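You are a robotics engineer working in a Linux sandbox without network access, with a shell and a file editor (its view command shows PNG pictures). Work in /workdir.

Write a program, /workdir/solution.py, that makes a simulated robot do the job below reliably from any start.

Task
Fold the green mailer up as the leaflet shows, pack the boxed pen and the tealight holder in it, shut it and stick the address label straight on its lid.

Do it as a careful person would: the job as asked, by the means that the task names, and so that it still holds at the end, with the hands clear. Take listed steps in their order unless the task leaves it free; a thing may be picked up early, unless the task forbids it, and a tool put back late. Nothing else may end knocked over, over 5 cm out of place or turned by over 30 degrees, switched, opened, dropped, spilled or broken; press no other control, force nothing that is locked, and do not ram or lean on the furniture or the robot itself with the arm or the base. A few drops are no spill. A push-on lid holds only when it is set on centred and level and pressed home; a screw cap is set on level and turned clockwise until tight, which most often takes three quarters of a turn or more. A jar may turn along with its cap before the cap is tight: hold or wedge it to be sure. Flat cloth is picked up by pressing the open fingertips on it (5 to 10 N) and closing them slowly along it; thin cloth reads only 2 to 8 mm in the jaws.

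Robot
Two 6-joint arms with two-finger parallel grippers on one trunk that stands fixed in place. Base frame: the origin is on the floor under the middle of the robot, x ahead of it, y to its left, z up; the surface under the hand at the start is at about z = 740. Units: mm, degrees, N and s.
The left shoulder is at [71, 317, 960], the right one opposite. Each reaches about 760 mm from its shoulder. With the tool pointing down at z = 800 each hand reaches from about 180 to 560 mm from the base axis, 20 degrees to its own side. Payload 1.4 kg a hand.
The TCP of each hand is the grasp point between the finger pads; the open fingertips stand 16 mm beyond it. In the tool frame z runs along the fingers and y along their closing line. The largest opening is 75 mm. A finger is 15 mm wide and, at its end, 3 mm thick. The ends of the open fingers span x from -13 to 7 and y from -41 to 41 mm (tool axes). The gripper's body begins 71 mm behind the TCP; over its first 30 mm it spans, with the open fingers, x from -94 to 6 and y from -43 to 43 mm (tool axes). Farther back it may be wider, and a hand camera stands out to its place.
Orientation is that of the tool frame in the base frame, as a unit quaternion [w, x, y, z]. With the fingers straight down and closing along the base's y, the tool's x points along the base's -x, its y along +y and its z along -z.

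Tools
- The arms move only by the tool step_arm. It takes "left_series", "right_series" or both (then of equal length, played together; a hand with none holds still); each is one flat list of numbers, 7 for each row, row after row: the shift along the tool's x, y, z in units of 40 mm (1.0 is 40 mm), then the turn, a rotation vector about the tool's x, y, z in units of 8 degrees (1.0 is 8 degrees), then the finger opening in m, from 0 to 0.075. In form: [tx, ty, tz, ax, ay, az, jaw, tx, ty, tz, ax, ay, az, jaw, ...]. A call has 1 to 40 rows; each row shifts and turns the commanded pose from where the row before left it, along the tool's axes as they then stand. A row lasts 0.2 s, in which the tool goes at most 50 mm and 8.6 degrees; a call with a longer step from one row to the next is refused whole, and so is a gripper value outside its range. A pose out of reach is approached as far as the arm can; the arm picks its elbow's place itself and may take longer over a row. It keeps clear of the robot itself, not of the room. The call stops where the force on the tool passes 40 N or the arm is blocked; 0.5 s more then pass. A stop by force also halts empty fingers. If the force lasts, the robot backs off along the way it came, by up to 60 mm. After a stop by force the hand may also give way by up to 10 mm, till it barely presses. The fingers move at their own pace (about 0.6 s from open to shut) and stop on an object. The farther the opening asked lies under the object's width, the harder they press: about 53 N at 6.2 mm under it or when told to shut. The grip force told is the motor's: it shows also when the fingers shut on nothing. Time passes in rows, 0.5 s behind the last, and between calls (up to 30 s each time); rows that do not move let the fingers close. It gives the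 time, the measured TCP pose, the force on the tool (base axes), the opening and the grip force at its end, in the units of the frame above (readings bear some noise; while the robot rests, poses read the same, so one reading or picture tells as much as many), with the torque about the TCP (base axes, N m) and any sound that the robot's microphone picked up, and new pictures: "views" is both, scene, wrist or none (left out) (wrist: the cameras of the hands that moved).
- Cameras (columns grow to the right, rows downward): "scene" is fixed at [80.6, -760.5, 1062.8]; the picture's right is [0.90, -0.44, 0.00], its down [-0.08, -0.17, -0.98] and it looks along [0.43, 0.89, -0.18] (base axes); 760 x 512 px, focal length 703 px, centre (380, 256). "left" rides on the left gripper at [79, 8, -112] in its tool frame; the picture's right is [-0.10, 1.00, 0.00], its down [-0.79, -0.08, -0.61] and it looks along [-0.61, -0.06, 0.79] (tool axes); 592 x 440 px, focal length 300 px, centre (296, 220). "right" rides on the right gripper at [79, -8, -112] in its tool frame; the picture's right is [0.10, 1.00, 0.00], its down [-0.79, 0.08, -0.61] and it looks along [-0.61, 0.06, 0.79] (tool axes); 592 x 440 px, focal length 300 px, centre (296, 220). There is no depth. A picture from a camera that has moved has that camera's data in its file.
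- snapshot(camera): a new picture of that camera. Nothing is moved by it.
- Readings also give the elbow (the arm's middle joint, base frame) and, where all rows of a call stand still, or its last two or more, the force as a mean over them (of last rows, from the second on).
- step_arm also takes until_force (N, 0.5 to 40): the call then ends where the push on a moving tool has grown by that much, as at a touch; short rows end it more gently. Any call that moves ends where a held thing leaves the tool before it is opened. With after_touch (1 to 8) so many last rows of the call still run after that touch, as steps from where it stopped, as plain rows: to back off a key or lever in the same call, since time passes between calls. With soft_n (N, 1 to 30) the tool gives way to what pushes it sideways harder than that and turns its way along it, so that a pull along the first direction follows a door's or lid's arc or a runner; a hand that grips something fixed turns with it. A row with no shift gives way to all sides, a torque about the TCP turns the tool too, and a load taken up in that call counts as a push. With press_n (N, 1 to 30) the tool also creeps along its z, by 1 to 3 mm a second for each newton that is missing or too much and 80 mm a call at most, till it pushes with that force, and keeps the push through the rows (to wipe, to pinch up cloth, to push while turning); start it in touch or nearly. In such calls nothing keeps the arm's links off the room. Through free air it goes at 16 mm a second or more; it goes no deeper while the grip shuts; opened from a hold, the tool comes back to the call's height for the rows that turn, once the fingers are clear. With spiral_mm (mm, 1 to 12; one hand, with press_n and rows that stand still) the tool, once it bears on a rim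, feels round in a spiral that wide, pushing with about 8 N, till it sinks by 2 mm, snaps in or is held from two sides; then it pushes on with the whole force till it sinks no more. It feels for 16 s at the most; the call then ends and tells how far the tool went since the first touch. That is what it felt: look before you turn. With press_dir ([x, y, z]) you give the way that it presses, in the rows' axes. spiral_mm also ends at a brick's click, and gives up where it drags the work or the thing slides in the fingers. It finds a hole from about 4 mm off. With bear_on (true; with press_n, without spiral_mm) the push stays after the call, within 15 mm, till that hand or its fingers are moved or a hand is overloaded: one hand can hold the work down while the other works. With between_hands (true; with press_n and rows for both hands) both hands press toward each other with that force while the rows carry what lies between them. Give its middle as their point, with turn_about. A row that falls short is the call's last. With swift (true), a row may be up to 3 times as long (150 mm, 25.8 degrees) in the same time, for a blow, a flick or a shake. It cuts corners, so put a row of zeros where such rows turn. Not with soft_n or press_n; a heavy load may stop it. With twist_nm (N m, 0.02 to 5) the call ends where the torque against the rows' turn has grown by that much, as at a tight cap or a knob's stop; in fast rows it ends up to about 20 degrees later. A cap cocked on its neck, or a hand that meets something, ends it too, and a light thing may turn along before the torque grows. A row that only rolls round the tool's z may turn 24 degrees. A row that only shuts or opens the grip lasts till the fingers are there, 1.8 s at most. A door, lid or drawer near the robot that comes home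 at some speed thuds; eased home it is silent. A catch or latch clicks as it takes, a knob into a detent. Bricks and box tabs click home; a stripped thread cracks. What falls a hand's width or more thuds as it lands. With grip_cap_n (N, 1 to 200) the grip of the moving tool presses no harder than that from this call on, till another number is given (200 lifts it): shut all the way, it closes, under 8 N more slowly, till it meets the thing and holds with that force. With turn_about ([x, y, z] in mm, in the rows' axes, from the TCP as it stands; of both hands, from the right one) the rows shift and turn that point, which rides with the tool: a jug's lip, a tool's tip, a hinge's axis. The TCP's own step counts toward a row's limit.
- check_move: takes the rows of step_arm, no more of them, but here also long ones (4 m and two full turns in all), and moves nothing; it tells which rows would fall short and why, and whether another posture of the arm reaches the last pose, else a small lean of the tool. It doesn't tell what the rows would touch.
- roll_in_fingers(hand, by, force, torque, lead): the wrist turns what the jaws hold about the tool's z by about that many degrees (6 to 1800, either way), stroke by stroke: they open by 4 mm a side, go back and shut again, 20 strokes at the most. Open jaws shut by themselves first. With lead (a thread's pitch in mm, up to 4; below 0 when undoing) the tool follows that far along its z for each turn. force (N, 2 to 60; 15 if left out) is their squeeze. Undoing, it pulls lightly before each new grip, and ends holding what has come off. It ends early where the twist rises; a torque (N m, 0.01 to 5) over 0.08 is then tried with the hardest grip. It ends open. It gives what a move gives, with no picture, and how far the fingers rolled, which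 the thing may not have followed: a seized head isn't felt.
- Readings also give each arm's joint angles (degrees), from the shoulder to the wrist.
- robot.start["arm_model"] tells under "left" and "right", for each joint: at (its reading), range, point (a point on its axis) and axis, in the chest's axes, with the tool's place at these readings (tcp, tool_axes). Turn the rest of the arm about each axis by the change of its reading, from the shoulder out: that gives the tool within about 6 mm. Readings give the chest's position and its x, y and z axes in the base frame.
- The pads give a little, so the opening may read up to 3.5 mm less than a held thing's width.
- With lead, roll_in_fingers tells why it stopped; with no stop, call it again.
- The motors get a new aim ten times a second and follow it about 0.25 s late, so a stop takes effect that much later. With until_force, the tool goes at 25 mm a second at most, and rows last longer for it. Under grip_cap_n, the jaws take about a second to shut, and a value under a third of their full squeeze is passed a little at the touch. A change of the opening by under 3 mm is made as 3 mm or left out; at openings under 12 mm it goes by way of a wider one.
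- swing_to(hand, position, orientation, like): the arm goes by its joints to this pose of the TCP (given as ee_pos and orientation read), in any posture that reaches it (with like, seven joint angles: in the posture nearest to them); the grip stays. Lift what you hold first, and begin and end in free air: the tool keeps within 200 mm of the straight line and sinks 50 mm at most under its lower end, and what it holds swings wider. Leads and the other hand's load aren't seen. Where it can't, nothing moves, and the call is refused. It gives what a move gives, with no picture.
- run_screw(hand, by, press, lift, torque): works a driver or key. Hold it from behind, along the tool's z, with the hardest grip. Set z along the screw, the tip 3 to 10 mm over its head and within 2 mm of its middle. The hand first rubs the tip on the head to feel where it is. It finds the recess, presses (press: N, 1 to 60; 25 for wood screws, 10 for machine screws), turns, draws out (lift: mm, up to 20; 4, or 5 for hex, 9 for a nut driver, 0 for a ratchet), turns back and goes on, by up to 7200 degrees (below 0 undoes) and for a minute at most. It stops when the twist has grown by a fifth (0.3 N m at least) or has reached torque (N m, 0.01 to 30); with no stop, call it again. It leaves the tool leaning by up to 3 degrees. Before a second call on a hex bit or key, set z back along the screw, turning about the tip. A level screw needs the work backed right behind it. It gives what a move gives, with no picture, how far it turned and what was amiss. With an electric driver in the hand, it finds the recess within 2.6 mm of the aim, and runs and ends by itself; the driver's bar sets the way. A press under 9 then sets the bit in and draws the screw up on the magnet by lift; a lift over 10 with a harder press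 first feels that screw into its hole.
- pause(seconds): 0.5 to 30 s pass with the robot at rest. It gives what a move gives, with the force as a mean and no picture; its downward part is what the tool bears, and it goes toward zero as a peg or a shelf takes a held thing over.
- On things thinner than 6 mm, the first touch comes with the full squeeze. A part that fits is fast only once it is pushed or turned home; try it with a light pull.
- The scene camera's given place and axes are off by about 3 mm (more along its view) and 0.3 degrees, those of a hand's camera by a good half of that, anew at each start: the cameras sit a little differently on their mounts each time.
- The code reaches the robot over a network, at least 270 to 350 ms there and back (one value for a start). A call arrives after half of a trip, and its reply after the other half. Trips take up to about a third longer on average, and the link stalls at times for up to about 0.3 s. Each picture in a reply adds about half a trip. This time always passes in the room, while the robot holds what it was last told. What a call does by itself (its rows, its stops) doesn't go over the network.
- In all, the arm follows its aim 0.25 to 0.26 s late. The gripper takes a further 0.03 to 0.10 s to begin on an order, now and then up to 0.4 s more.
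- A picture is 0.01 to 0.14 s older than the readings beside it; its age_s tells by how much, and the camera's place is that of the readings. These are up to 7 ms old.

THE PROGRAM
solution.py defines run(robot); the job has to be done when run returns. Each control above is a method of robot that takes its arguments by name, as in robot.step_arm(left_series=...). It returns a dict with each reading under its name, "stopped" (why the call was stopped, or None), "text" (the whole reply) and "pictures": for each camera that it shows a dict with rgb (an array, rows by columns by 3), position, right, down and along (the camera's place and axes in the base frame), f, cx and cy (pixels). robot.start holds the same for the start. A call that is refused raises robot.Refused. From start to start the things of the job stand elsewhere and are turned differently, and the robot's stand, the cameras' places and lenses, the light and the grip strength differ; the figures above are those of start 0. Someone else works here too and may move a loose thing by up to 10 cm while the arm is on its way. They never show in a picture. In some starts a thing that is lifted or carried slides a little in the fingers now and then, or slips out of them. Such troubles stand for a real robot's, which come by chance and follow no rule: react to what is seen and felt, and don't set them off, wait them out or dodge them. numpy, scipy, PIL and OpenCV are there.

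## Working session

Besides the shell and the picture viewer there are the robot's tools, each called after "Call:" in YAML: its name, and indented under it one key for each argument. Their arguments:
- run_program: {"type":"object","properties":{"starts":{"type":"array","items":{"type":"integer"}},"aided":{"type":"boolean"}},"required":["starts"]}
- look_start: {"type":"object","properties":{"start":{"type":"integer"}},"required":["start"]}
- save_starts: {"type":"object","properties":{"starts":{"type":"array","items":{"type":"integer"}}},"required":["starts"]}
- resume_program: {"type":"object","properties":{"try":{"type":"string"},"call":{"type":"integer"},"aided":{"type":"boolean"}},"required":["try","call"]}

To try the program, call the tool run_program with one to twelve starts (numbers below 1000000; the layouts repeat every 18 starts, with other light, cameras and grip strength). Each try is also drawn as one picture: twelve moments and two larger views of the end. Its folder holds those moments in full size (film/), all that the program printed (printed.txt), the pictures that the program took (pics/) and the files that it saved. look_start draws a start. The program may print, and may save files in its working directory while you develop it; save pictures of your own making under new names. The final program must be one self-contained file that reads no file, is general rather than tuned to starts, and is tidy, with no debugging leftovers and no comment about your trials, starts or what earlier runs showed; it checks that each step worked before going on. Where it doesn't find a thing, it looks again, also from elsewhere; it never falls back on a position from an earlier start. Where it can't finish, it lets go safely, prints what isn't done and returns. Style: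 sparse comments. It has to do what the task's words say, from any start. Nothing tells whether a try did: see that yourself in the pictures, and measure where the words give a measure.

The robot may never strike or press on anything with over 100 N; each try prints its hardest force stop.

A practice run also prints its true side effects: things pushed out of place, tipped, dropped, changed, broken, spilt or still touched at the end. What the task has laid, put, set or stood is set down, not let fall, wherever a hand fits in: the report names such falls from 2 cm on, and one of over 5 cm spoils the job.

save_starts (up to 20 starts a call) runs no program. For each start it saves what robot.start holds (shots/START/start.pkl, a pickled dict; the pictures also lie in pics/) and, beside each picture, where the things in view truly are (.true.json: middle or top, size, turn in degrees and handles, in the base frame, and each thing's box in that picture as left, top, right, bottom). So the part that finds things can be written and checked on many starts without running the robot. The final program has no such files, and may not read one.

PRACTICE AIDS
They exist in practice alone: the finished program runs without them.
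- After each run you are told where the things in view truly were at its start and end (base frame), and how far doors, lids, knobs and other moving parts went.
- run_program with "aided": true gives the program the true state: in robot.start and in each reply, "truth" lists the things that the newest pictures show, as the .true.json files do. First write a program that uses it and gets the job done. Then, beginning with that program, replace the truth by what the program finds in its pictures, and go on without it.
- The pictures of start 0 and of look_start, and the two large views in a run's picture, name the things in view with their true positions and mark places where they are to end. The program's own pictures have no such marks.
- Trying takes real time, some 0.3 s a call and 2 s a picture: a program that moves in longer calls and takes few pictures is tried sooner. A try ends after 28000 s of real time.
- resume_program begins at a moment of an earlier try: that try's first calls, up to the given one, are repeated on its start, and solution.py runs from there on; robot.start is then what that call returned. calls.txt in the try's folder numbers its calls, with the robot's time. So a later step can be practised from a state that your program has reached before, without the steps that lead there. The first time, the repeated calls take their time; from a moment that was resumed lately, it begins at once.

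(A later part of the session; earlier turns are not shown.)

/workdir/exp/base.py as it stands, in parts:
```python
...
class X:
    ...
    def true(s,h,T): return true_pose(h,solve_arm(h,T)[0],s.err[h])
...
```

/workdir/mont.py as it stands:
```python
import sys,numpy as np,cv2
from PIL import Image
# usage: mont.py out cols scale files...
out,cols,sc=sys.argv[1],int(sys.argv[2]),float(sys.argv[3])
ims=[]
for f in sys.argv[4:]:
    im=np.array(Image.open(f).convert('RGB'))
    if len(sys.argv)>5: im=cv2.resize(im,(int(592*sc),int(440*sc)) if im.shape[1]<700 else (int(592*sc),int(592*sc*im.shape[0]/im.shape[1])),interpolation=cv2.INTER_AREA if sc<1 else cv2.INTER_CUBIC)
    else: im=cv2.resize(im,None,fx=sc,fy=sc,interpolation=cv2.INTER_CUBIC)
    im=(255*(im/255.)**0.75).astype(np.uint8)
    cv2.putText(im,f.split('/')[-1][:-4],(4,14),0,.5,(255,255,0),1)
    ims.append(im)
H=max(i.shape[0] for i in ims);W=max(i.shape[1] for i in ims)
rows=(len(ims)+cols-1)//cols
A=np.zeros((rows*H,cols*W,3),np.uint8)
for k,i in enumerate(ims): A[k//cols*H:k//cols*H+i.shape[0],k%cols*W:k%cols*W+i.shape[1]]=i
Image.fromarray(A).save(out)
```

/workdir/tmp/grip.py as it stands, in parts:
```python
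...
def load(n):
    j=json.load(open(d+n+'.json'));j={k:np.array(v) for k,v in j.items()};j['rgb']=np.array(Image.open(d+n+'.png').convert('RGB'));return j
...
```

```bash
cd /workdir && cat exp/e2.py
```

```text
def press(h,point,stance,force):
    h.travel(h.at((*point,35),*stance),jaw=0)
    h.move([h.at((*point,8),*stance),h.at((*point,4),*stance),h.at((*point,4),*stance)],push=[(0,0,0),(0,0,0),(0,0,-force)],speed=7);h.rig.holder=h.side
def rise(rig,side,by=35):
    rig.holder=None
    T=rig.aim(side);rig.move(side,[T,shifted(T,UP*by)],push=(0,0,0))
def refit(rig,shift=2,turn=1):
    rig.track.loosen(shift,turn)
    for x in rig.views(): rig.track.fit(x)
    est(rig)
def both(rig,make,**options):
    if not rig.play({side:make(side) for side in SIDE},**options): raise Failed('stopped')
def pry(rig,side,v,hold,back=-4,lean=9,co=.3,N=7,top=50,jaw=50,cam=-104):
    name=side+(' back ear' if v>0 else ' front ear')
    press(Hand(rig,OTHER[side]),(55,v),hold,14)
    mk=lambda:Hand(rig,side).finger(5,-jaw/2);w=mk();S=(cam,lean,back)
    w.travel(w.at((165,v,30),*S),jaw=jaw,views='both');refit(rig)
    for attempt in range(4):
        w=mk();A=np.arange(0,top+1,5)
        w.move([w.at((158,v,6),*S),w.at((158,v,0),*S),w.at((158,v,0),*S),w.at((148,v,0),*S),w.at((148,v,0),*S)],push=[(0,0,0),(0,0,-3),(0,0,-4),(-N+2,0,-3.5),(-N-1,0,-2.5)],speed=5);tell(w,'pushed')
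        w.move([w.at((EAR_U+53*cosd(a),v,1+53*sind(a)),cam,lean-co*a,back) for a in A],push=[(-N*cosd(a),0,-N*sind(a)) for a in A]);tell(w,'top')
        w.move([w.at((EAR_U+r*cosd(top),v,1+r*sind(top)),cam,lean-co*top,back) for r in (54,62)]+[w.at((165,v,30),*S)],push=(0,0,0),views='both')
        rig.track.expect(name,8,8);refit(rig);tell(w,'off')
        if rig.robot.ang.get(name,9)>6: break
def natural(side,point,lean,spin):
    way=point-arm_base(side)
    return tip_at(point,rz(atan2d(way[1],way[0]))@ry(-lean)@rz(spin*SIDE[side])@DOWN)
def drag(rig,goal,spots=((130,0),(130,0))):
    for attempt in range(3):
        start=rig.track.place.copy();miss=np.subtract(goal,start)
        if np.hypot(*miss[:2])<10 and abs(miss[2])<3: break
        def at(side,s,z):
            u,v=spots[side=='right'];return natural(side,apply(mailer_frame(start+s*miss),(OUT[side]*u,v,z)),20,-40)
        for side in SIDE: rig.travel(side,at(side,0,35),jaw=0)
        def path(side):
            way=unit(at(side,1,0)[:3,3]-at(side,0,0)[:3,3])
            return rig.line(side,[at(side,0,8),at(side,0,4),at(side,0,4)]+[at(side,s,4) for s in np.linspace(0,1,7)[1:]]+[at(side,1,4),at(side,1,4),at(side,1,40)],push=[(0,0,0),(0,0,0),(0,0,-6)]+[way*2.5-UP*6]*7+[(0,0,0)]*2,speed=10)
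        steps={side:path(side) for side in SIDE};n=max(map(len,steps.values()))
        steps={side:[s[int(round(k))] for k in np.linspace(0,len(s)-1,n)] for side,s in steps.items()}
        rig.play(steps,views='both')
        rig.track.x[PLACE]=goal;refit(rig,10,4);print('dragged to',rig.track.place)
def square(rig): drag(rig,(345,-10,-90))
def lift(rig):
    pry(rig,'left',86,(-90,20,-15),back=-4)
def folded(panel,**folds):
    return panel_frames(np.eye(4),[folds.get(n.replace(' ','_'),0) for n in FOLDS])[INDEX[panel]]
def grip(pu,pv,beta,opt):
    z=-vec(cosd(beta),np.sign(pv)*sind(beta),0);x=opt*vec(-sind(beta),np.sign(pv)*cosd(beta),0)
    return tip_at((pu,pv,CARD/2),np.c_[x,np.cross(z,x),z])
def put(w,T): return w.put(apply(T,TIP),T[:3,:3])
def step(w,poses,tag,jaw=None,push=None,**k):
    w.move(poses,jaw,push,**k);tell(w,tag)
def leave(rig,side):
    rise(rig,side,25);rig.park(side)
def scoop(rig,side,wall,G,jaw=30):
    ear='right_%s_ear'%wall;F=lambda e:folded(ear.replace('_',' '),**{ear:e});R=(F(40)@G)[:3,:3];pu,pv,_=apply(G,TIP)
    w=Hand(rig,side).finger(0,-jaw/2);at=lambda u,z:w.put((u,pv,z),R);on=lambda e,u:w.put(apply(F(e),(u,pv,0)),R)
    w.travel(at(170,22),jaw=jaw);w.move([at(158,7)],speed=8);rig.settle(side)
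    step(w,[at(143,6.5)],'under',speed=5)
    step(w,[on(22,142),on(32,139),on(40,135),on(41,pu)],'lifted',push=[(0,0,1),(-1,0,1),(-2,0,1),(-2,0,0)],speed=6)
    w=Hand(rig,side)
    step(w,[put(w,F(40)@G)]*3,'shut',jaw=0,push=(0,0,0),speed=6)
def turn(rig,side,wall,G,T,goal,A):
    ear='right_%s_ear'%wall;start=rig.track.place.copy()
    for a in A:
        e,F,s=ramp(a,T);w=Hand(rig,side,mailer_frame(start+s*(goal-start)))
        step(w,[put(w,folded(ear.replace('_',' '),**{wall:a,ear:e})@G)],'a=%d e=%d'%(a,e),push=(0,0,-F),speed=10)
    rig.track.x[PLACE]=start+s*(goal-start)
def release(rig,side):
    T=rig.aim(side);rig.move(side,[T,T,T@pose((0,0,-45))],jaw=[15,30,30],push=(0,0,0),views='both');say(rig,'off')
GB=grip(128,105,27,-1)
TB=[(0,40,3,0),(30,35,4,.2),(60,28,5,.5),(80,10,6,.7),(92,-3,7,.8),(105,-25,9,.9),(125,-38,13,1),(150,-44,17,1)]
def take_back(rig):
    scoop(rig,'left','back',GB);leave(rig,'right')
def back(rig):
    turn(rig,'left','back',GB,TB,vec(385,-40,-65),(30,60,80,92,105,125,140,150))
    turn(rig,'left','back',GB,[(79,0,0,1),(92,-3,1,1),(105,-20,2,1),(125,-34,5,1)],vec(385,-40,-65),(125,105,92,79))
    turn(rig,'left','back',GB,[(79,0,0,1),(80,0,0,1)],vec(425,-20,-72),(79,))
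    release(rig,'left');cheat(rig)
GF=grip(128,-105,38,1)
TF=[(0,40,3,0),(30,26,4,.2),(60,20,5,.5),(80,8,6,.7),(92,-3,7,.8),(105,-10,9,.9),(130,-12,13,1)]
def take_front(rig):
    cheat(rig);pry(rig,'right',-86,(-90,25,-5),back=-4);scoop(rig,'right','front',GF);leave(rig,'left')
def front(rig):
    turn(rig,'right','front',GF,TF,vec(405,-10,-85),(60,92,130));cheat(rig)
def flatten(rig):
    cheat(rig);w=Hand(rig,'left');a0=rig.track.angle('front')
    at=lambda a,gap=3:w.at(apply(folded('front',front=a),(30,-HALF_V-57,1.3-gap)),-90,20,-15)
    w.travel(at(a0,35),jaw=0);step(w,[at(a0,8),at(a0),at(a0+3)],'on',push=[(0,0,0),(0,1,-4),(0,3,-13)],speed=8)
    T=rig.aim('right');rig.move('right',[T,T,T@pose((0,0,-70))],jaw=[15,35,35],push=(0,0,0));tell(w,'let go')
    for a,F in ((145,(0,3,-16)),(160,(0,2,-19)),(170,(0,1,-22)),(176,(0,0,-25))): step(w,[at(a)],'a=%d'%a,push=F,speed=8)
    snap(rig,'scene')
    step(w,[at(160),at(140),at(120),at(104),shifted(at(95,20),UP*40)],'off',push=[(0,1,-12),(0,2,-8),(0,2,-3),(0,0,0),(0,0,0)]);cheat(rig)
def take(rig,side,panel,G,away=55,jaw=30,**folds):
    w=Hand(rig,side);T=put(w,folded(panel,**folds)@G)
    w.travel(T@pose((0,0,-away)),jaw=jaw);step(w,[T],'in',speed=10);step(w,[T,T],'shut',jaw=0)
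GH=grip(86,100,41,1)
def held(rig,side,a,lift=0,tilt=0,place=None):
    return put(Hand(rig,side,None if place is None else mailer_frame(place)),pose((0,0,lift),ry(tilt))@folded('back',back=a)@GH)
def hold(rig,side):
    cheat(rig);rig.rest=rig.track.angle('back');take(rig,side,'back',GH,jaw=45,back=max(rig.rest,83))
    step(Hand(rig,side),[held(rig,side,85)],'upright',push=(0,0,-10));rig.holder=side;cheat(rig)
def hem_ear(rig,side,r=42):
    w=Hand(rig,side);e0=rig.track.angle(side+' front ear');a=rig.track.angle('front')
    def at(e,gap=3,a=90):
        F=folded('right front ear',front=a,right_front_ear=e);p=apply(F,(EAR_U+r,-HALF_V-30,1.3-gap-1.3))
        jaw=np.clip(p[1]+HALF_V+3+(8 if e<120 else 0),8 if e<170 else 0,75)
        return w.finger(0,-jaw/2-1.5).at(p,-180,35,0),jaw,F[:3,2]*3.7*min(max(e-e0,0),.4*e+9)/r*vec(1,e<110,1)*.7
    w.travel(shifted(at(e0,16,a)[0],UP*50+w.force((25,0,0))),jaw=8);step(w,[at(e0,16,a)[0]],'behind',speed=12)
    for E in ((e0,15,30,45),(60,75,90),(105,120),(135,150),(165,172,172)):
        P,J,F=zip(*[at(e) for e in E]);step(w,P,'e=%d'%E[-1],jaw=J,push=F)
    snap(rig,'scene')
    P,J,F=zip(*[at(e) for e in (160,140,120,100)]);step(w,list(P)+[shifted(at(90,10)[0],UP*50+w.force((35,0,0)))],'off',jaw=list(J)+[J[-1]],push=(0,0,0),speed=16);cheat(rig)
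def push_ear(rig,side,wall,top=125,r=42):
    s=1 if wall=='back' else -1;w=Hand(rig,side);e0=rig.track.angle('%s %s ear'%(side,wall));a=rig.track.angle(wall);ear='right_%s_ear'%wall
    def at(e,r=r,gap=5):
        F=folded(ear.replace('_',' '),**{wall:a,ear:e});out,back=ramp(e,[(0,38,0),(90,40,-10 if s>0 else -5),(125,40,-12 if s>0 else -5)])
        return w.at(apply(F,(EAR_U+r,s*(HALF_V+35),-gap)),-170,out,back),F[:3,2]*3.7*min(max(e-e0,0),.4*e+9+max(-e0,0)*.4)/r
    w.travel(shifted(at(e0,r,16)[0],UP*45+w.force((25,0,0))),jaw=0);step(w,[at(e0,r,16)[0]],'behind',speed=12)
    for E in ((e0,15,30,45,60,75,90),(105,top)): step(w,[at(e)[0] for e in E],'e=%d'%E[-1],push=[at(e)[1] for e in E])
    E=(100,75,55);step(w,[at(e)[0] for e in E]+[shifted(at(50,r,12)[0],UP*45+w.force((35,0,0)))],'off',push=(0,0,0),speed=16);cheat(rig)
def ears(rig,side):
    push_ear(rig,side,"back",135);push_ear(rig,side,"front",130)
ROLL=[(0,0,0,50,8,0,0),(1,15,8,48,12,-.3,1),(2,30,15,45,20,-1,1),(3,45,18,42,30,-1.5,.5),(4,60,22,38,40,-2,0),(5,75,32,33,52,-2.3,-.7),(6,86,52,28,60,-3.3,-2.5),(7,90,78,22,0,-4,-4),(8,90,100,18,0,-4,-5.5),
      (9,90,120,13,0,-3,-5.5),(10,90,140,8,0,-2,-4.5),(11,90,160,3,0,-1,-3),(12,90,180,0,0,0,0)]
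def roll_pose(w,k,r=48,dz=0,du=0):
    phi,psi,lean,jaw,fu,fz=ramp(k,ROLL);d=lambda a:vec(cosd(a),0,sind(a))
    p=vec(HALF_U+du,-15,1.3+dz)+69.1*d(phi)+6.6*d(phi+psi/2)+r*d(phi+psi)-2.8*d(phi+psi+90)
    if k>=7: jaw=(99.6-1.5-p[0])/cosd(lean)
    return w.finger(0,jaw/2+1.5).at(p,-90,lean,-18),jaw if k<12 else 0,vec(fu,0,fz)
def held2(rig,side,lift=0,tilt=0):
    M=rig.track.M;return M@pose((0,0,lift),ry(tilt*OUT[side]))@inv(M)@rig.gripped
def under(rig,side,first=True):
    o=OTHER[side];h=Hand(rig,o);w=Hand(rig,side);rest=rig.rest
    w.travel(roll_pose(w,0,dz=25,du=50)[0],jaw=8)
    H=(lambda *a:held(rig,o,rest,*a)) if first else (lambda *a:held2(rig,o,*a))
    rig.holder=None;step(h,[H(),H(15,6)],'lifted',push=(0,0,0))
    step(w,[roll_pose(w,0,dz=18,du=45)[0],roll_pose(w,0,dz=18)[0]],'under',speed=10)
    step(h,[H(),held(rig,o,82) if first else H()],'down',push=[(0,0,0),(0,0,-12)]);rig.holder=o;cheat(rig)
def roll(rig,side,first=True):
    o=OTHER[side];w=Hand(rig,side)
    for K in ((1,2),(3,4),(5,6),(7,8),(9,10)):
        P,J,F=zip(*[roll_pose(w,k) for k in K]);step(w,P,'k=%d'%K[-1],jaw=J,push=F)
        if K[-1]==6 and first: rig.holder=None;step(Hand(rig,o),[held(rig,o,90)],'upright');rig.holder=o
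def latch(rig,side):
    w=Hand(rig,side);rig.holder=None
    def rep(): pass #print('    ',[rig.robot.ang[side+n] for n in(' outer',' top',' inner')],rig.reply[side+'_grasp_force'],'z %.0f'%(apply(rig.tool(side),w.tip)[2]-DESK),'lean',rotvec(rig.tool(side)[:3,:3]@rig.aim(side)[:3,:3].T))
    def at(gap,lean,deep=52): return w.at(vec(99.6,-10,70)+deep*vec(sind(lean),0,-cosd(lean))-gap/2*vec(cosd(lean),0,sind(lean)),-90,-lean,-18)
    step(w,[at(34,3,46),at(24,7),at(15,7),at(15,7),at(15,7)],'closing',jaw=[34,24,15,12,12],push=[(0,0,0),(0,0,2),(0,0,3),(0,0,3),(0,0,3)],speed=5);rep()
    for lean,F in ((7,18),(7,29),(5,29),(3,29),(1,29)):
        if 'click' in rig.reply['text']: break
        step(w,[at(12,lean)]*2,'lean %d'%lean,push=(0,0,-F));rep()
    P=at(9,0);step(w,[P,P,P],'ease',jaw=[12,0,0],push=(0,0,-8));rig.gripped=rig.tool(side)
def swap(rig):
    T=rig.aim('right');rig.move('right',[T,T,T@pose((0,0,-60))],jaw=[15,35,35],push=(0,0,0));rig.holder='left';cheat(rig)
def let_go(rig):
    rig.holder=None
    for side in SIDE:
        T=rig.tool(side);rig.move(side,[T,T,T@pose((0,0,-85))],jaw=[15,30,30],push=(0,0,0));rig.park(side)
    cheat(rig)
def thing(rig,name):
    t=rig.robot.things[name];return mailer_frame(vec(*t['centre'][:2],t['yaw'])+rig.gauge)
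def where(rig,name):
    t=rig.robot.things[name];P=apply(inv(mailer_frame(true_place(rig)-rig.gauge)),t['centre']);print('   ',name,P,wrap(t['yaw']-rig.robot.things['green mailer']['yaw']),t.get('tilt'))
def jaws(rig,jaw,*sides,rows=3,**k):
    rig.play({s:[(rig.arms[s].joints,jaw,rig.arms[s].push*(jaw==0))]*rows for s in sides},**k)
def fetch(rig,M,camera,out,back,jaw):
    w=Hand(rig,'left',M);at=lambda z:w.at((0,0,z),camera,out,back)
    w.travel(at(75),jaw=jaw);w.move([at(34)]);rig.settle('left');step(w,[at(13)],'down',speed=6)
    jaws(rig,0,'left',rows=6,grip_cap_n=20);step(w,[at(125)],'up',speed=20)
def pen(rig):
    fetch(rig,thing(rig,'boxed pen'),0,20,0,68);cheat(rig)
    w=Hand(rig,'left');at=lambda v,z,b=-13:w.at((0,v+2,z+2),0,20,b)
    w.travel(at(12,105),pace=.6);w.move([at(12,30)]);rig.settle('left');where(rig,'boxed pen');step(w,[at(12,8),at(12,7)],'set',push=[(0,0,0),(0,0,-3)],speed=5)
    jaws(rig,50,'left',grip_cap_n=200);tell(w,'open');where(rig,'boxed pen')
    step(w,[at(10,40)],'up');jaws(rig,0,'left');step(w,[at(-24,40,-8),at(-24,10,-8)],'before');
    step(w,[at(11,10,-15),at(11,10,-15),at(5,10,-15),at(0,110)],'pushed',speed=8,views='both');where(rig,'boxed pen');cheat(rig)
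def tealight(rig):
    M=thing(rig,'tealight holder');M[:3,:3]=rz(-60)
    fetch(rig,M,-90,0,-22,75);cheat(rig)
    w=Hand(rig,'left');at=lambda z:w.at((0,-18,z),-90,0,-22)
    w.travel(at(105),pace=.6);w.move([at(35)]);rig.settle('left');where(rig,'tealight holder');step(w,[at(8),at(7)],'set',push=[(0,0,0),(0,0,-3)],speed=5)
    jaws(rig,68,'left',grip_cap_n=200);step(w,[at(110)],'open',views='both');where(rig,'tealight holder');where(rig,'boxed pen');cheat(rig)
def take_wall(rig,side):
    w=Hand(rig,side);at=lambda z:w.at((95,-32,z),-90,0,-27)
    w.travel(at(100),jaw=35);step(w,[at(45)],'wall');step(w,[at(45)]*3,'shut',jaw=0,push=[(0,0,0),(0,0,0),(0,0,-10)]);rig.holder=side
GT=grip(52,279,58,-1)
def carry(rig,side,goal):
    rig.holder=None;M=rig.track.M;T=rig.tool(side);N=mailer_frame(goal)@inv(M)@T
    rig.move(side,[T,shifted(T,UP*6),shifted(N,UP*6),N,N],push=[(0,0,0)]*4+[(0,0,-10)]);cheat(rig);say(rig,'carried');print(rig.track.place)
def nearer(rig):
    take_wall(rig,'left');cheat(rig);carry(rig,'left',(388,0,-90));jaws(rig,30,'left');rig.move('left',[rig.aim('left')@pose((0,0,-60))])
def crease_tuck(rig):
    b=rig.track.angle('back');take(rig,'right','tuck',GT,jaw=40,back=b,lid=rig.track.angle('lid'));w=Hand(rig,'right');h=Hand(rig,'left');rig.holder=None
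    F=lambda t,L:folded('tuck',back=b,lid=L,tuck=t)
    def go(T,L,P,D):
        both(rig,lambda s:w.steps([put(w,F(t,l)@GT) for t,l in zip(T,L)],push=P) if s=='right' else h.steps([rig.aim('left')]*2,push=(0,-P[-1][1]*.5,-D)));tell(w,'t,L=%d,%d'%(T[-1],L[-1]))
    go((25,50,70),(3,0,0),[(0,t/25,0) for t in (25,50,70)],14)
    go((85,95),(-8,-16),[(0,4,-2),(0,5.5,-3)],15)
    go((104,112),(-22,-28),[(0,6,-4),(0,7,-5)],16);snap(rig,'scene')
    go((90,60),(-15,-5),[(0,3,0),(0,0,0)],12)
    jaws(rig,30,*SIDE)
    rig.play({s:rig.line(s,[rig.aim(s)@pose((0,0,-60))]) for s in SIDE});say(rig,'off');cheat(rig)
def hem_pose(rig,side,L=None,M=None):
    w=Hand(rig,side,M);F=folded('lid',back=rig.track.angle('back'),lid=rig.track.angle('lid') if L is None else L);up=side=='left'
    return w,lambda u,d,jaw:w.finger(0,jaw/2*(-1 if up else 1)).put(apply(F,(u,201,d-1)),F[:3,:3]@rx(-90)@ry(58)@rz(180*up)@rx(180))
def hem(rig,side):
    cheat(rig);w,at=hem_pose(rig,side)
    w.travel(shifted(at(132,-18,0),w.force((40,0,25))),jaw=0);step(w,[at(132,-14,0)],'behind')
    def go(tag,*W): step(w,[at(*x[:3]) for x in W],tag,jaw=[x[2] for x in W],push=[(-x[3],-x[4],0) for x in W],speed=8)
    go('w=60',(131,0,0,0,1),(125,24,26,.7,2.2),(110,41,47,1.5,1.8))
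    go('w=135',(88,45,53,2.5,.5),(65,40,48,3,0),(50,32,40,2.5,-1))
    go('shut',(48,22,28,0,0),(48,8,9,0,0),(48,7,0,0,0),(48,7,0,0,0));cheat(rig)
def need(rig,name,least):
    if rig.robot.ang[name]<least: raise Failed(name)
def take_lid(rig,side):
    cheat(rig);w,at=hem_pose(rig,side)
    w.travel(at(170,15,30),jaw=30);step(w,[at(50,15,30)],'in');step(w,[at(50,2,3)]*3,'shut',jaw=0);cheat(rig)
    w,at=hem_pose(rig,side,0,mailer_frame((405,0,-98)));step(w,[at(50,2,3)],'moved');rig.holder=side;cheat(rig)
def unhem(rig,side,to=130):
    w,at=hem_pose(rig,side);W=((48,16,22),(48,16,22),(80,20,28),(to,20,28))
    step(w,[at(*x) for x in W],'open',jaw=[x[2] for x in W],push=(0,0,0),views='scene');cheat(rig)
def hem_left(rig):
    take_lid(rig,'right');hem(rig,'left');need(rig,'left wing',150)
def hem_right(rig):
    rig.holder=None;unhem(rig,'right',175);rig.holder='left';hem(rig,'right');need(rig,'right wing',150);rig.holder=None;unhem(rig,'right',150)
def lower(rig):
    cheat(rig);P=[]
    for L in (0,16,32,48): h,at=hem_pose(rig,'left',L);P.append(at(48,7,8))
    step(h,P,'L=48',push=(0,0,-9),speed=8);cheat(rig)
def together(rig,steps,**k):
    n=max(map(len,steps.values()));return rig.play({side:[s[int(round(i))] for i in np.linspace(0,len(s)-1,n)] for side,s in steps.items()},**k)
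def corner(rig,L,t,jaw,gap=1,r=42,M=None):
    return Hand(rig,'right',M).finger(0,jaw/2).at(apply(folded('tuck',back=rig.track.angle('back'),lid=L,tuck=t),(25,242.5+r,-gap)),0,22,30-L)
def bend(rig):
    cheat(rig);L=rig.track.angle('lid');w=Hand(rig,'right').finger(0,37.5);h=Hand(rig,'left');H=rig.aim('left')
    w.travel(corner(rig,L,0,75,25),jaw=75);step(w,[corner(rig,L,0,75,4)],'over')
    def push(t,share): return folded('tuck',back=90,lid=L,tuck=t)[:3,2]*min(10*t,4*t+230)/42*share
    def go(*W):
        P=[push(t,s) for t,j,s in W];J=[x[1] for x in W]
        together(rig,{'right':w.steps([corner(rig,L,t,j) for t,j,s in W],J,P,speed=8),'left':h.steps([H]*len(W),push=[vec(0,-p[1],-9) for p in P])},views='both');tell(w,'t=%d'%W[-1][0]);tell(h,'   L')
    go((15,75,1),(30,75,1),(45,75,1))
    go((60,75,1),(75,75,1),(90,75,1))
    go((105,66,1),(118,52,.9))
    go((120,44,.5),(120,42,0),(120,42,0));rig.L=L
def tuck(rig):
    M=rig.track.M;cheat(rig);unhem(rig,'left',150);w=Hand(rig,'right');L=rig.L;T=rig.aim('right')
    hinge=apply(rig.track.M,(0,HALF_V,HEIGHT));L0=rig.track.angle('lid')
    for A in ((54,60),(66,70)): step(w,[turn_about(hinge,rig.track.M[:3,0]*(a-L0))@T for a in A],'L=%d'%A[-1],push=(0,0,-4),speed=6,views='both')
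    T=rig.aim('right');step(w,[T,T,T@pose((0,0,-50))],'off',jaw=[60,62,62],push=(0,0,0),views='scene');cheat(rig);need(rig,'tuck',85)
def shut(rig):
    cheat(rig);w=Hand(rig,'right');b=rig.track.angle('back');L0=rig.track.angle('lid')
    at=lambda L,up=0:w.at(apply(folded('lid',back=b,lid=L),(0,220,-up)),0,25,-10)
    w.travel(at(L0,25),jaw=0);step(w,[at(L0,3),at(80),at(86)],'down',push=[(0,0,0),(0,0,-8),(0,0,-12)],speed=6)
    step(w,[at(92)]*2,'home',push=(0,0,-20));step(w,[at(90),at(90,50)],'off',push=(0,0,0));rig.park('right','left');snap(rig,'scene');say(rig,'end');print(rig.robot.ang)
STEPS=[('find',find_blank),('lift',lift),('take_back',take_back),('back',back),('take_front',take_front),('front',front),('flatten',flatten),
       ('hold',lambda r:hold(r,'right')),('ears',lambda r:ears(r,'left')),('under',lambda r:under(r,'left')),('roll',lambda r:roll(r,'left')),('latch',lambda r:latch(r,'left')),('swap',swap),
       ('ears2',lambda r:ears(r,'right')),('under2',lambda r:under(r,'right',False)),('roll2',lambda r:roll(r,'right',False)),('latch2',lambda r:latch(r,'right')),
       ('let_go',let_go),('pen',pen),('tealight',tealight),('nearer',nearer),('hem_left',hem_left),('hem_right',hem_right),('lower',lower),('bend',bend),('tuck',tuck),('shut',shut)]
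DRY_ANGLES=eval(os.environ.get('A','{}'))
def run(robot): stages(robot,STEPS)
```

```bash
cd /workdir && python3 mont.py /tmp/m.png 3 0.8 runs/071_start3/pics/26{0,1,2,3,4,5}_right.png
```

```text
(no output)
```

View /tmp/m.png

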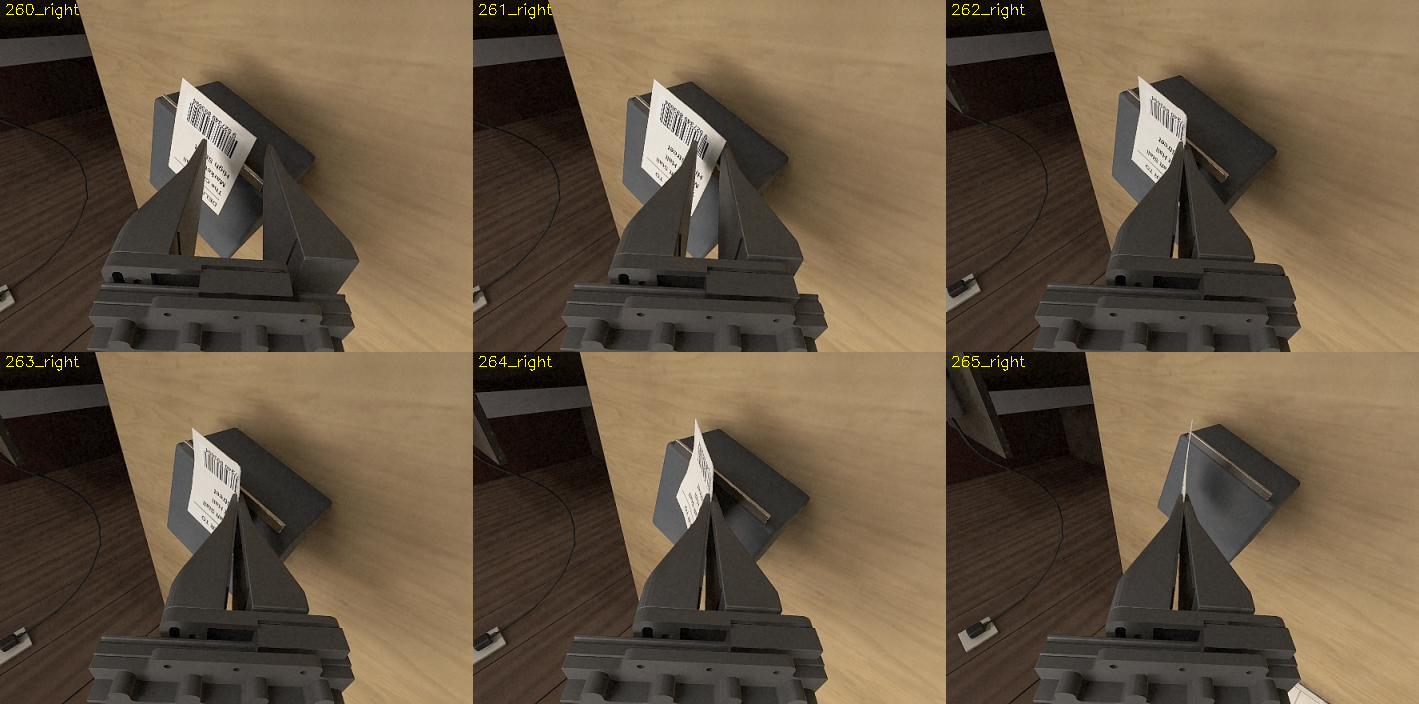

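```bash
cd /workdir && python3 mont.py /tmp/m.png 2 0.9 runs/071_start3/pics/26{0,2,4,5}_scene.png; cat runs/071_start3/printed.txt; python3 - <<'E'
import json,glob
for s in (3,):
    for f in glob.glob(f'/workdir/shots/{s}/pics/*scene*.true.json'):
        for t in json.load(open(f)) if isinstance(json.load(open(f)),list) else json.load(open(f))['things']:
            if 'label' in t['name'] or 'feeder' in t['name'] or 'leaflet' in t['name']: print(t)
E
```

```text
resume 489.1_[2 off 2.0
202 beside err 1,-1,0 F -1,1,2 gap 36 dM -2,-1,1 Rfe=89 front=89 Ro=89 Li=100 Lt=78 Rt=81 Lo=89 Ri=97 Lbe=89 Lfe=89 Rbe=89 Lw=103 back=90 lid=91 Rw=92 tuck=88
206 in err 0,2,3 F 0,1,0 gap 36 dM -2,-1,1 
    label [360.0, -433.0, 815.0] -111.0 0 [64.0, 86.0, 0.0] [814.0, 816.0]
207 half err 0,2,2 F -1,2,-1 gap 15 dM -2,-1,1 
    label [360.0, -433.0, 817.0] -111.0 0 [64.0, 86.0, 0.0] [815.0, 818.0]
    label [360.0, -437.0, 826.0] -111.0 0 [64.0, 86.0, 0.0] [815.0, 838.0]
209 up12 err 5,4,5 F -1,-1,0 gap 0 dM -2,-1,1 
    label [360.0, -437.0, 828.0] -111.0 5 [64.0, 86.0, 0.0] [815.0, 841.0]
210 up35 err 3,1,4 F -2,5,-2 gap 0 dM -2,-1,1 
    label [355.0, -435.0, 839.0] -121.0 30 [64.0, 86.0, 0.0] [815.0, 863.0]
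211 up90 err 2,0,3 F 0,0,-2 gap 0 dM -2,-1,1 
    label [352.0, -423.0, 879.0] -131.0 55 [64.0, 86.0, 0.0] [841.0, 917.0]
== pick_label done: call 211 t 510
{'name': 'address label', 'centre': [360.0, -433.0, 815.0], 'size': [64.0, 86.0, 0.0], 'yaw': -111.0, 'tilt': 0, 'foot_top_z': [814.0, 816.0], 'box': [404, 397, 518, 434]}
```

View /tmp/m.png

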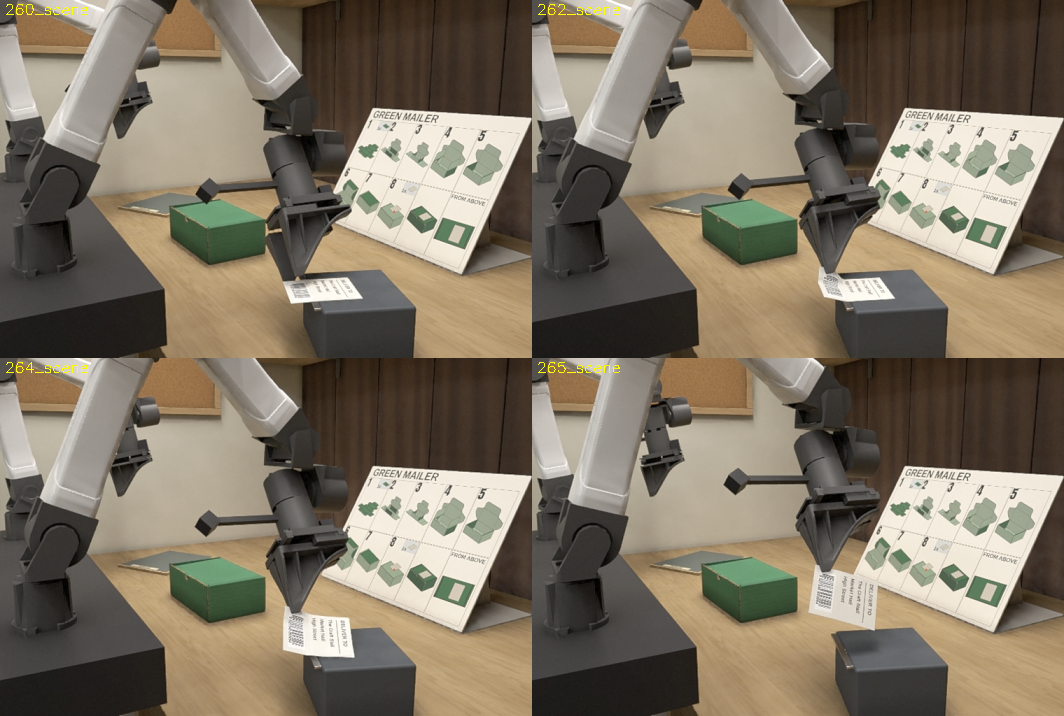

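```bash
cd /workdir && cat > tmp/leaf.py <<'E'
import json,glob,cv2,numpy as np
tiles=[]
for s in range(18):
    f=glob.glob(f'/workdir/shots/{s}/pics/*scene*.true.json')[0]
    d=json.load(open(f));T=d if isinstance(d,list) else d['things']
    if s==0: print([t['name'] for t in T])
    im=cv2.imread(f.replace('.true.json','.png'))
    t=[t for t in T if 'leaf' in t['name'] or 'instruc' in t['name'] or 'sheet' in t['name']]
    if not t: print(s,'none');continue
    l,tp,r,b=t[0]['box'];c=im[max(tp,0):b,max(l,0):r]
    c=cv2.resize(c,(330,250),interpolation=cv2.INTER_CUBIC);cv2.putText(c,str(s),(3,20),0,.7,(0,0,255),2);tiles.append(c)
while len(tiles)%5: tiles.append(tiles[0]*0)
cv2.imwrite('/tmp/m.png',np.vstack([np.hstack(tiles[i:i+5]) for i in range(0,len(tiles),5)]))
E
python3 tmp/leaf.py
```

```text
['green mailer', 'boxed pen', 'green mailer inside', 'tealight holder', 'address label', 'green mailer right front ear', 'green mailer front wall', 'green mailer right outer wall', 'green mailer right wall top', 'green mailer right inner wall', 'green mailer left front ear', 'green mailer right back ear', 'green mailer back wall', 'green mailer left outer wall', 'green mailer left wall top', 'label feeder']
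0 none
1 none
2 none
3 none
4 none
5 none
6 none
7 none
8 none
9 none
10 none
11 none
12 none
13 none
14 none
15 none
16 none
17 noneTraceback (most recent call last):
  File "/workdir/tmp/leaf.py", line 13, in <module>
    cv2.imwrite('/tmp/m.png',np.vstack([np.hstack(tiles[i:i+5]) for i in range(0,len(tiles),5)]))
                             ~~~~~~~~~^^^^^^^^^^^^^^^^^^^^^^^^^^^^^^^^^^^^^^^^^^^^^^^^^^^^^^^^^^
    return _nx.concatenate(arrs, 0, dtype=dtype, casting=casting)
           ~~~~~~~~~~~~~~~^^^^^^^^^^^^^^^^^^^^^^^^^^^^^^^^^^^^^^^
ValueError: need at least one array to concatenate
```

View /tmp/m.png

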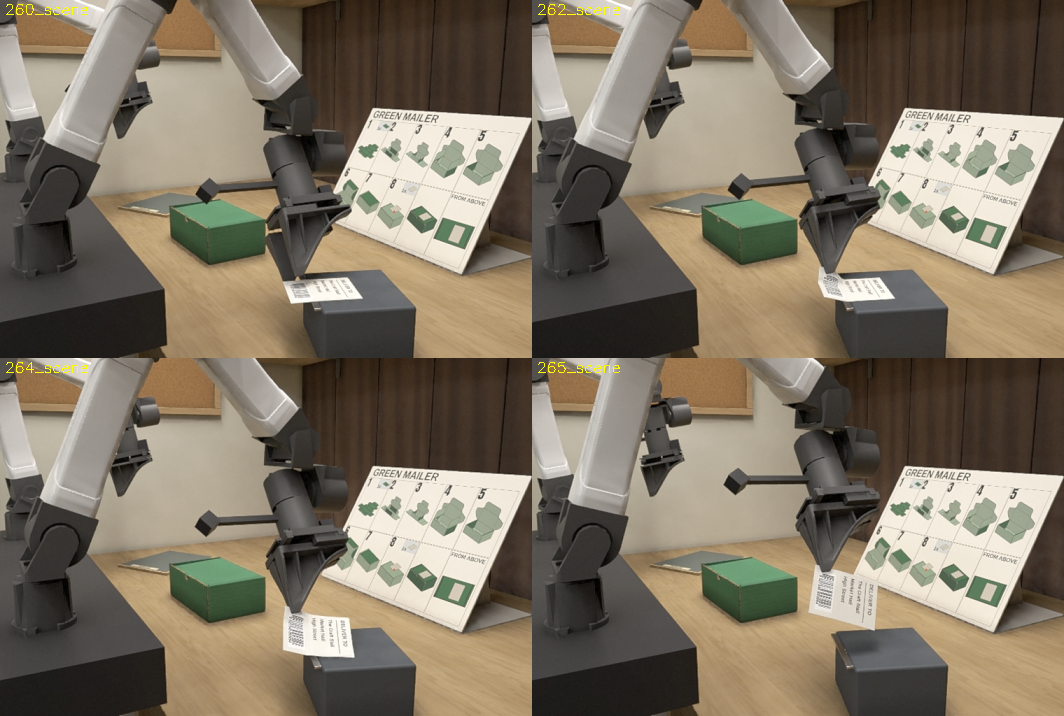

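```bash
cd /workdir && cat > tmp/leaf.py <<'E'
import json,glob,cv2,numpy as np
tiles=[]
for s in range(18):
    f=glob.glob(f'/workdir/shots/{s}/pics/*scene.png')[0]
    im=cv2.imread(f);g=im.astype(float);w=(g.min(2)>0.78*np.percentile(g.min(2),99)).astype(np.uint8)
    w=cv2.morphologyEx(w,cv2.MORPH_CLOSE,np.ones((7,7)));w=cv2.morphologyEx(w,cv2.MORPH_OPEN,np.ones((9,9)))
    n,lab,st,_=cv2.connectedComponentsWithStats(w)
    green=((g[...,1]-g[...,2])>8)
    k=max(range(1,n),key=lambda k:green[st[k,1]:st[k,1]+st[k,3],st[k,0]:st[k,0]+st[k,2]].mean()*(st[k,4]>3000)*st[k,4]/st[k,2]/st[k,3]);l,t,ww,h=st[k,:4]
    c=cv2.resize(im[t:t+h,l:l+ww],(300,230),interpolation=cv2.INTER_CUBIC);cv2.putText(c,str(s),(3,20),0,.7,(0,0,255),2);tiles.append(c)
while len(tiles)%5: tiles.append(tiles[0]*0)
cv2.imwrite('/tmp/m.png',np.vstack([np.hstack(tiles[i:i+5]) for i in range(0,len(tiles),5)]))
E
python3 tmp/leaf.py
```

```text
(no output)
```

View /tmp/m.png

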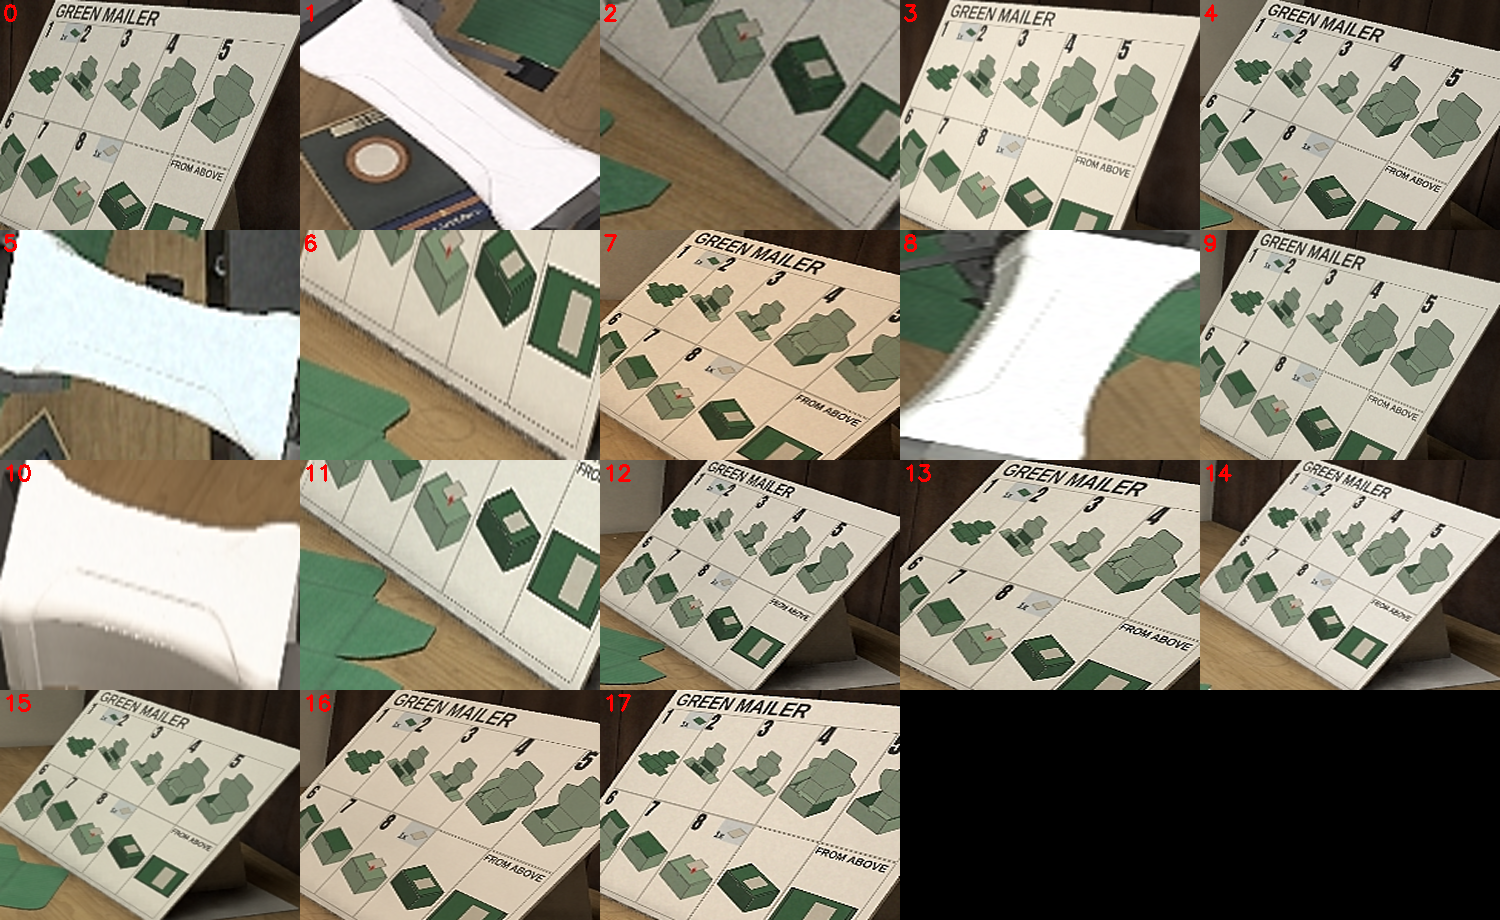

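```bash
cd /workdir && python3 - <<'E'
import cv2
im=cv2.imread('runs/071_start3/film.png');print(im.shape)
h=im.shape[0];cv2.imwrite('/tmp/m.png',im[int(h*.58):])
E
ls runs/071_start3/film; cat tmp/lab.py | head -40; cat dry.py; cat tmp/des.py
```

```text
(1000, 1280, 3)
00_400s.png
01_423s.png
02_448s.png
03_472s.png
04_490s.png
05_499s.png
06_501s.png
07_503s.png
08_505s.png
09_507s.png
10_510s.png
11_511s.png
exec(open('/workdir/tmp/des.py').read())
import json,glob
def truth(s):
    o={}
    for f in sorted(glob.glob('/workdir/shots/%d/pics/*.true.json'%s)):
        d=json.load(open(f))
        for t in (d if isinstance(d,list) else d['things']): o[t['name']]=t
    return o
def G(az,el,cam):
    z=vec(sind(az)*cosd(el),cosd(az)*cosd(el),-sind(el));x=cam*vec(cosd(az),-sind(az),0)
    return np.c_[x,np.cross(z,x),z]
def boxd(T,half,B): return (np.linalg.norm(np.maximum(np.abs(apply(inv(T),B[:,:3]))-half,0),axis=1)-B[:,3]).min()
if __name__=='__main__':
  for s in range(18):
    t=truth(s);l=t['address label'];M=pose(l['centre'],rz(l['yaw']));f=t.get('label feeder')
    print(s,l['centre'][:2],l['yaw'],apply(inv(M),f['centre']).round() if f else '',end=' | ')
    for el in (15,30,45,60):
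        best=[]
        for az in range(-90,91,15):
            for cam in (1,-1):
                R=G(az,el,cam);T=M@tip_at((-22*sind(az),-43+10,0),R);q,m=solve_arm('right',T);m=min(m,solve_arm('right',T@pose((0,0,-30)))[1])
                B=np.vstack(arm_parts('right',q,T,20)[:-1])
                if m>8 and boxd(pose((PLINTH[0]+PLINTH[1])/2),(PLINTH[1]-PLINTH[0])/2,B)>15 and boxd(M@pose((0,45,-38)),vec(60,60,37),B)>2 and (B[:,2]-B[:,3]).min()>750: best.append('%d%s'%(az,'+' if cam>0 else '-'))
        print('e%d:'%el,','.join(best),end='  ')
    print()
"""dry.py [state-file-substring | x,y,yaw:stage] : runs solution.py's stages on a perfect, blind robot (reach check)."""
import sys,pickle,glob,os,numpy as np
sys.path.insert(0,'/workdir');os.makedirs('/tmp/dry',exist_ok=True);os.chdir('/tmp/dry')
import solution as S
from solution import *
class Fake:
    Refused=RuntimeError
    def __init__(s,T,jaw,t):
        s.T=T;s.jaw=jaw;s.t=t;s.start=s.reply();s.low=99;s.rows=0
    def reply(s):
        r=dict(t=round(s.t,1),stopped=None,text='',pictures={})
        for h in SIDE:
            q=Rotation.from_matrix(s.T[h][:3,:3]).as_quat()
            r.update({h+'_ee_pos':list(s.T[h][:3,3].round(1)),h+'_orientation':[q[3],*q[:3]],h+'_finger_gap':s.jaw[h],h+'_wrist_force':[0,0,0],h+'_grasp_force':0})
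        return r
    def step_arm(s,**k):
        for h in SIDE:
            A=np.reshape(k.get(h+'_series',[]),(-1,7))
            for r in A:
                if np.linalg.norm(r[:3])*40>50 or np.linalg.norm(r[3:6])*8>8.6: print('ROW TOO LONG',r)
                s.T[h]=s.T[h]@pose(r[:3]*40,rot(r[3:6]*8));s.jaw[h]=r[6]*1000;s.low=min(s.low,solve_arm(h,s.T[h])[1])
            s.t+=.2*len(A)
        s.t+=1;return s.reply()
    def snapshot(s,**k): return s.reply()
    def pause(s,**k): return s.reply()
def go(steps,place=None,first=None,angles={},quiet=False,state=None):
    f=Fake({h:PARK[h].copy() for h in SIDE},{h:75. for h in SIDE},0.);spy=S.SPY=S.Spy(f);spy.ang={n:150 for n in FOLDS};rig=S.RIG=Rig(spy);rig.dry=True;rig.rest=75;rig.gauge=0;spy.things={'boxed pen':dict(centre=[456,402,758],yaw=-58),'tealight holder':dict(centre=[389,339,759],yaw=-60),'address label':dict(centre=[360,-433,815],yaw=-111)}
    if place is not None: rig.track.x[PLACE]=place
    for k,v in angles.items(): rig.track.expect(k,v,2)
    names=[n for n,_ in steps];out=[]
    for n,fn in steps[names.index(first):]:
        f.low=99;t=f.t
        try: fn(rig);out.append('%s %.0f (%.0fs)'%(n,f.low,f.t-t))
        except Failed as e:
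            import traceback;tb=[x for x in traceback.extract_tb(sys.exc_info()[2]) if x.name not in('go','line','steps','move','route','way','travel')]
            out.append('%s FAILED %s @%s:%d'%(n,e,tb[-1].name,tb[-1].lineno));break
    print(place,'; '.join(out))
for n in ('say','est','clear','tell','cheat','rep','where'): setattr(S,n,lambda *a,**k:None)
S.look=lambda rig,*a,**k:[]
if __name__=='__main__':
    for p in sys.argv[2:]: go(S.STEPS,eval(p),sys.argv[1],getattr(S,'DRY_ANGLES',{}))
import sys;sys.path.insert(0,'/workdir')
from solution import *
import solution as S
class R0: pass
rig=R0();rig.track=Tracker()
BOX={'front':89,'back':89,**{s+' '+n:a for s in SIDE for n,a in (('front ear',89),('back ear',89),('outer',90),('top',85),('inner',95))}}
NAMES=('f+','f-','body','wrist','boom','cam','motor','link','link2','fore','upper')
def H(side,place): return Hand(rig,side,mailer_frame(place))
def check(tag,place,folds,hands,lim=8,base=BOX):
    F=panel_frames(mailer_frame(place),[{**base,**folds}.get(n,0) for n in FOLDS]);o=[];P={}
    for side,(T,jaw) in hands.items():
        q,m=solve_arm(side,T);P[side]=arm_parts(side,q,T,jaw);o.append('%s ik%.0f'%(side[0].upper(),m)+('(j%d)'%(1+np.minimum(q-LIMITS[:,0],LIMITS[:,1]-q).argmin()) if m<15 else ''))
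        for name,p in zip(NAMES,P[side]):
            d=card_distance(F,p).min(1);o+=['%s:%s=%.0f'%(name,ABBR(PANELS[k].name),d[k]) for k in np.argsort(d)[:2] if d[k]<lim]
            z=(p[:,2]-p[:,3]).min()-DESK
            if z<20 and name[0]!='f': o.append('%s:z=%.0f'%(name,z))
    if len(P)==2:
        d=[((cdist(a[:,:3],b[:,:3])-a[:,3:]-b[:,3]).min(),NAMES[i],NAMES[k]) for i,a in enumerate(P['left']) for k,b in enumerate(P['right'])]
        o.append('arms %.0f %s-%s'%min(d))
    print(tag,*o)
```

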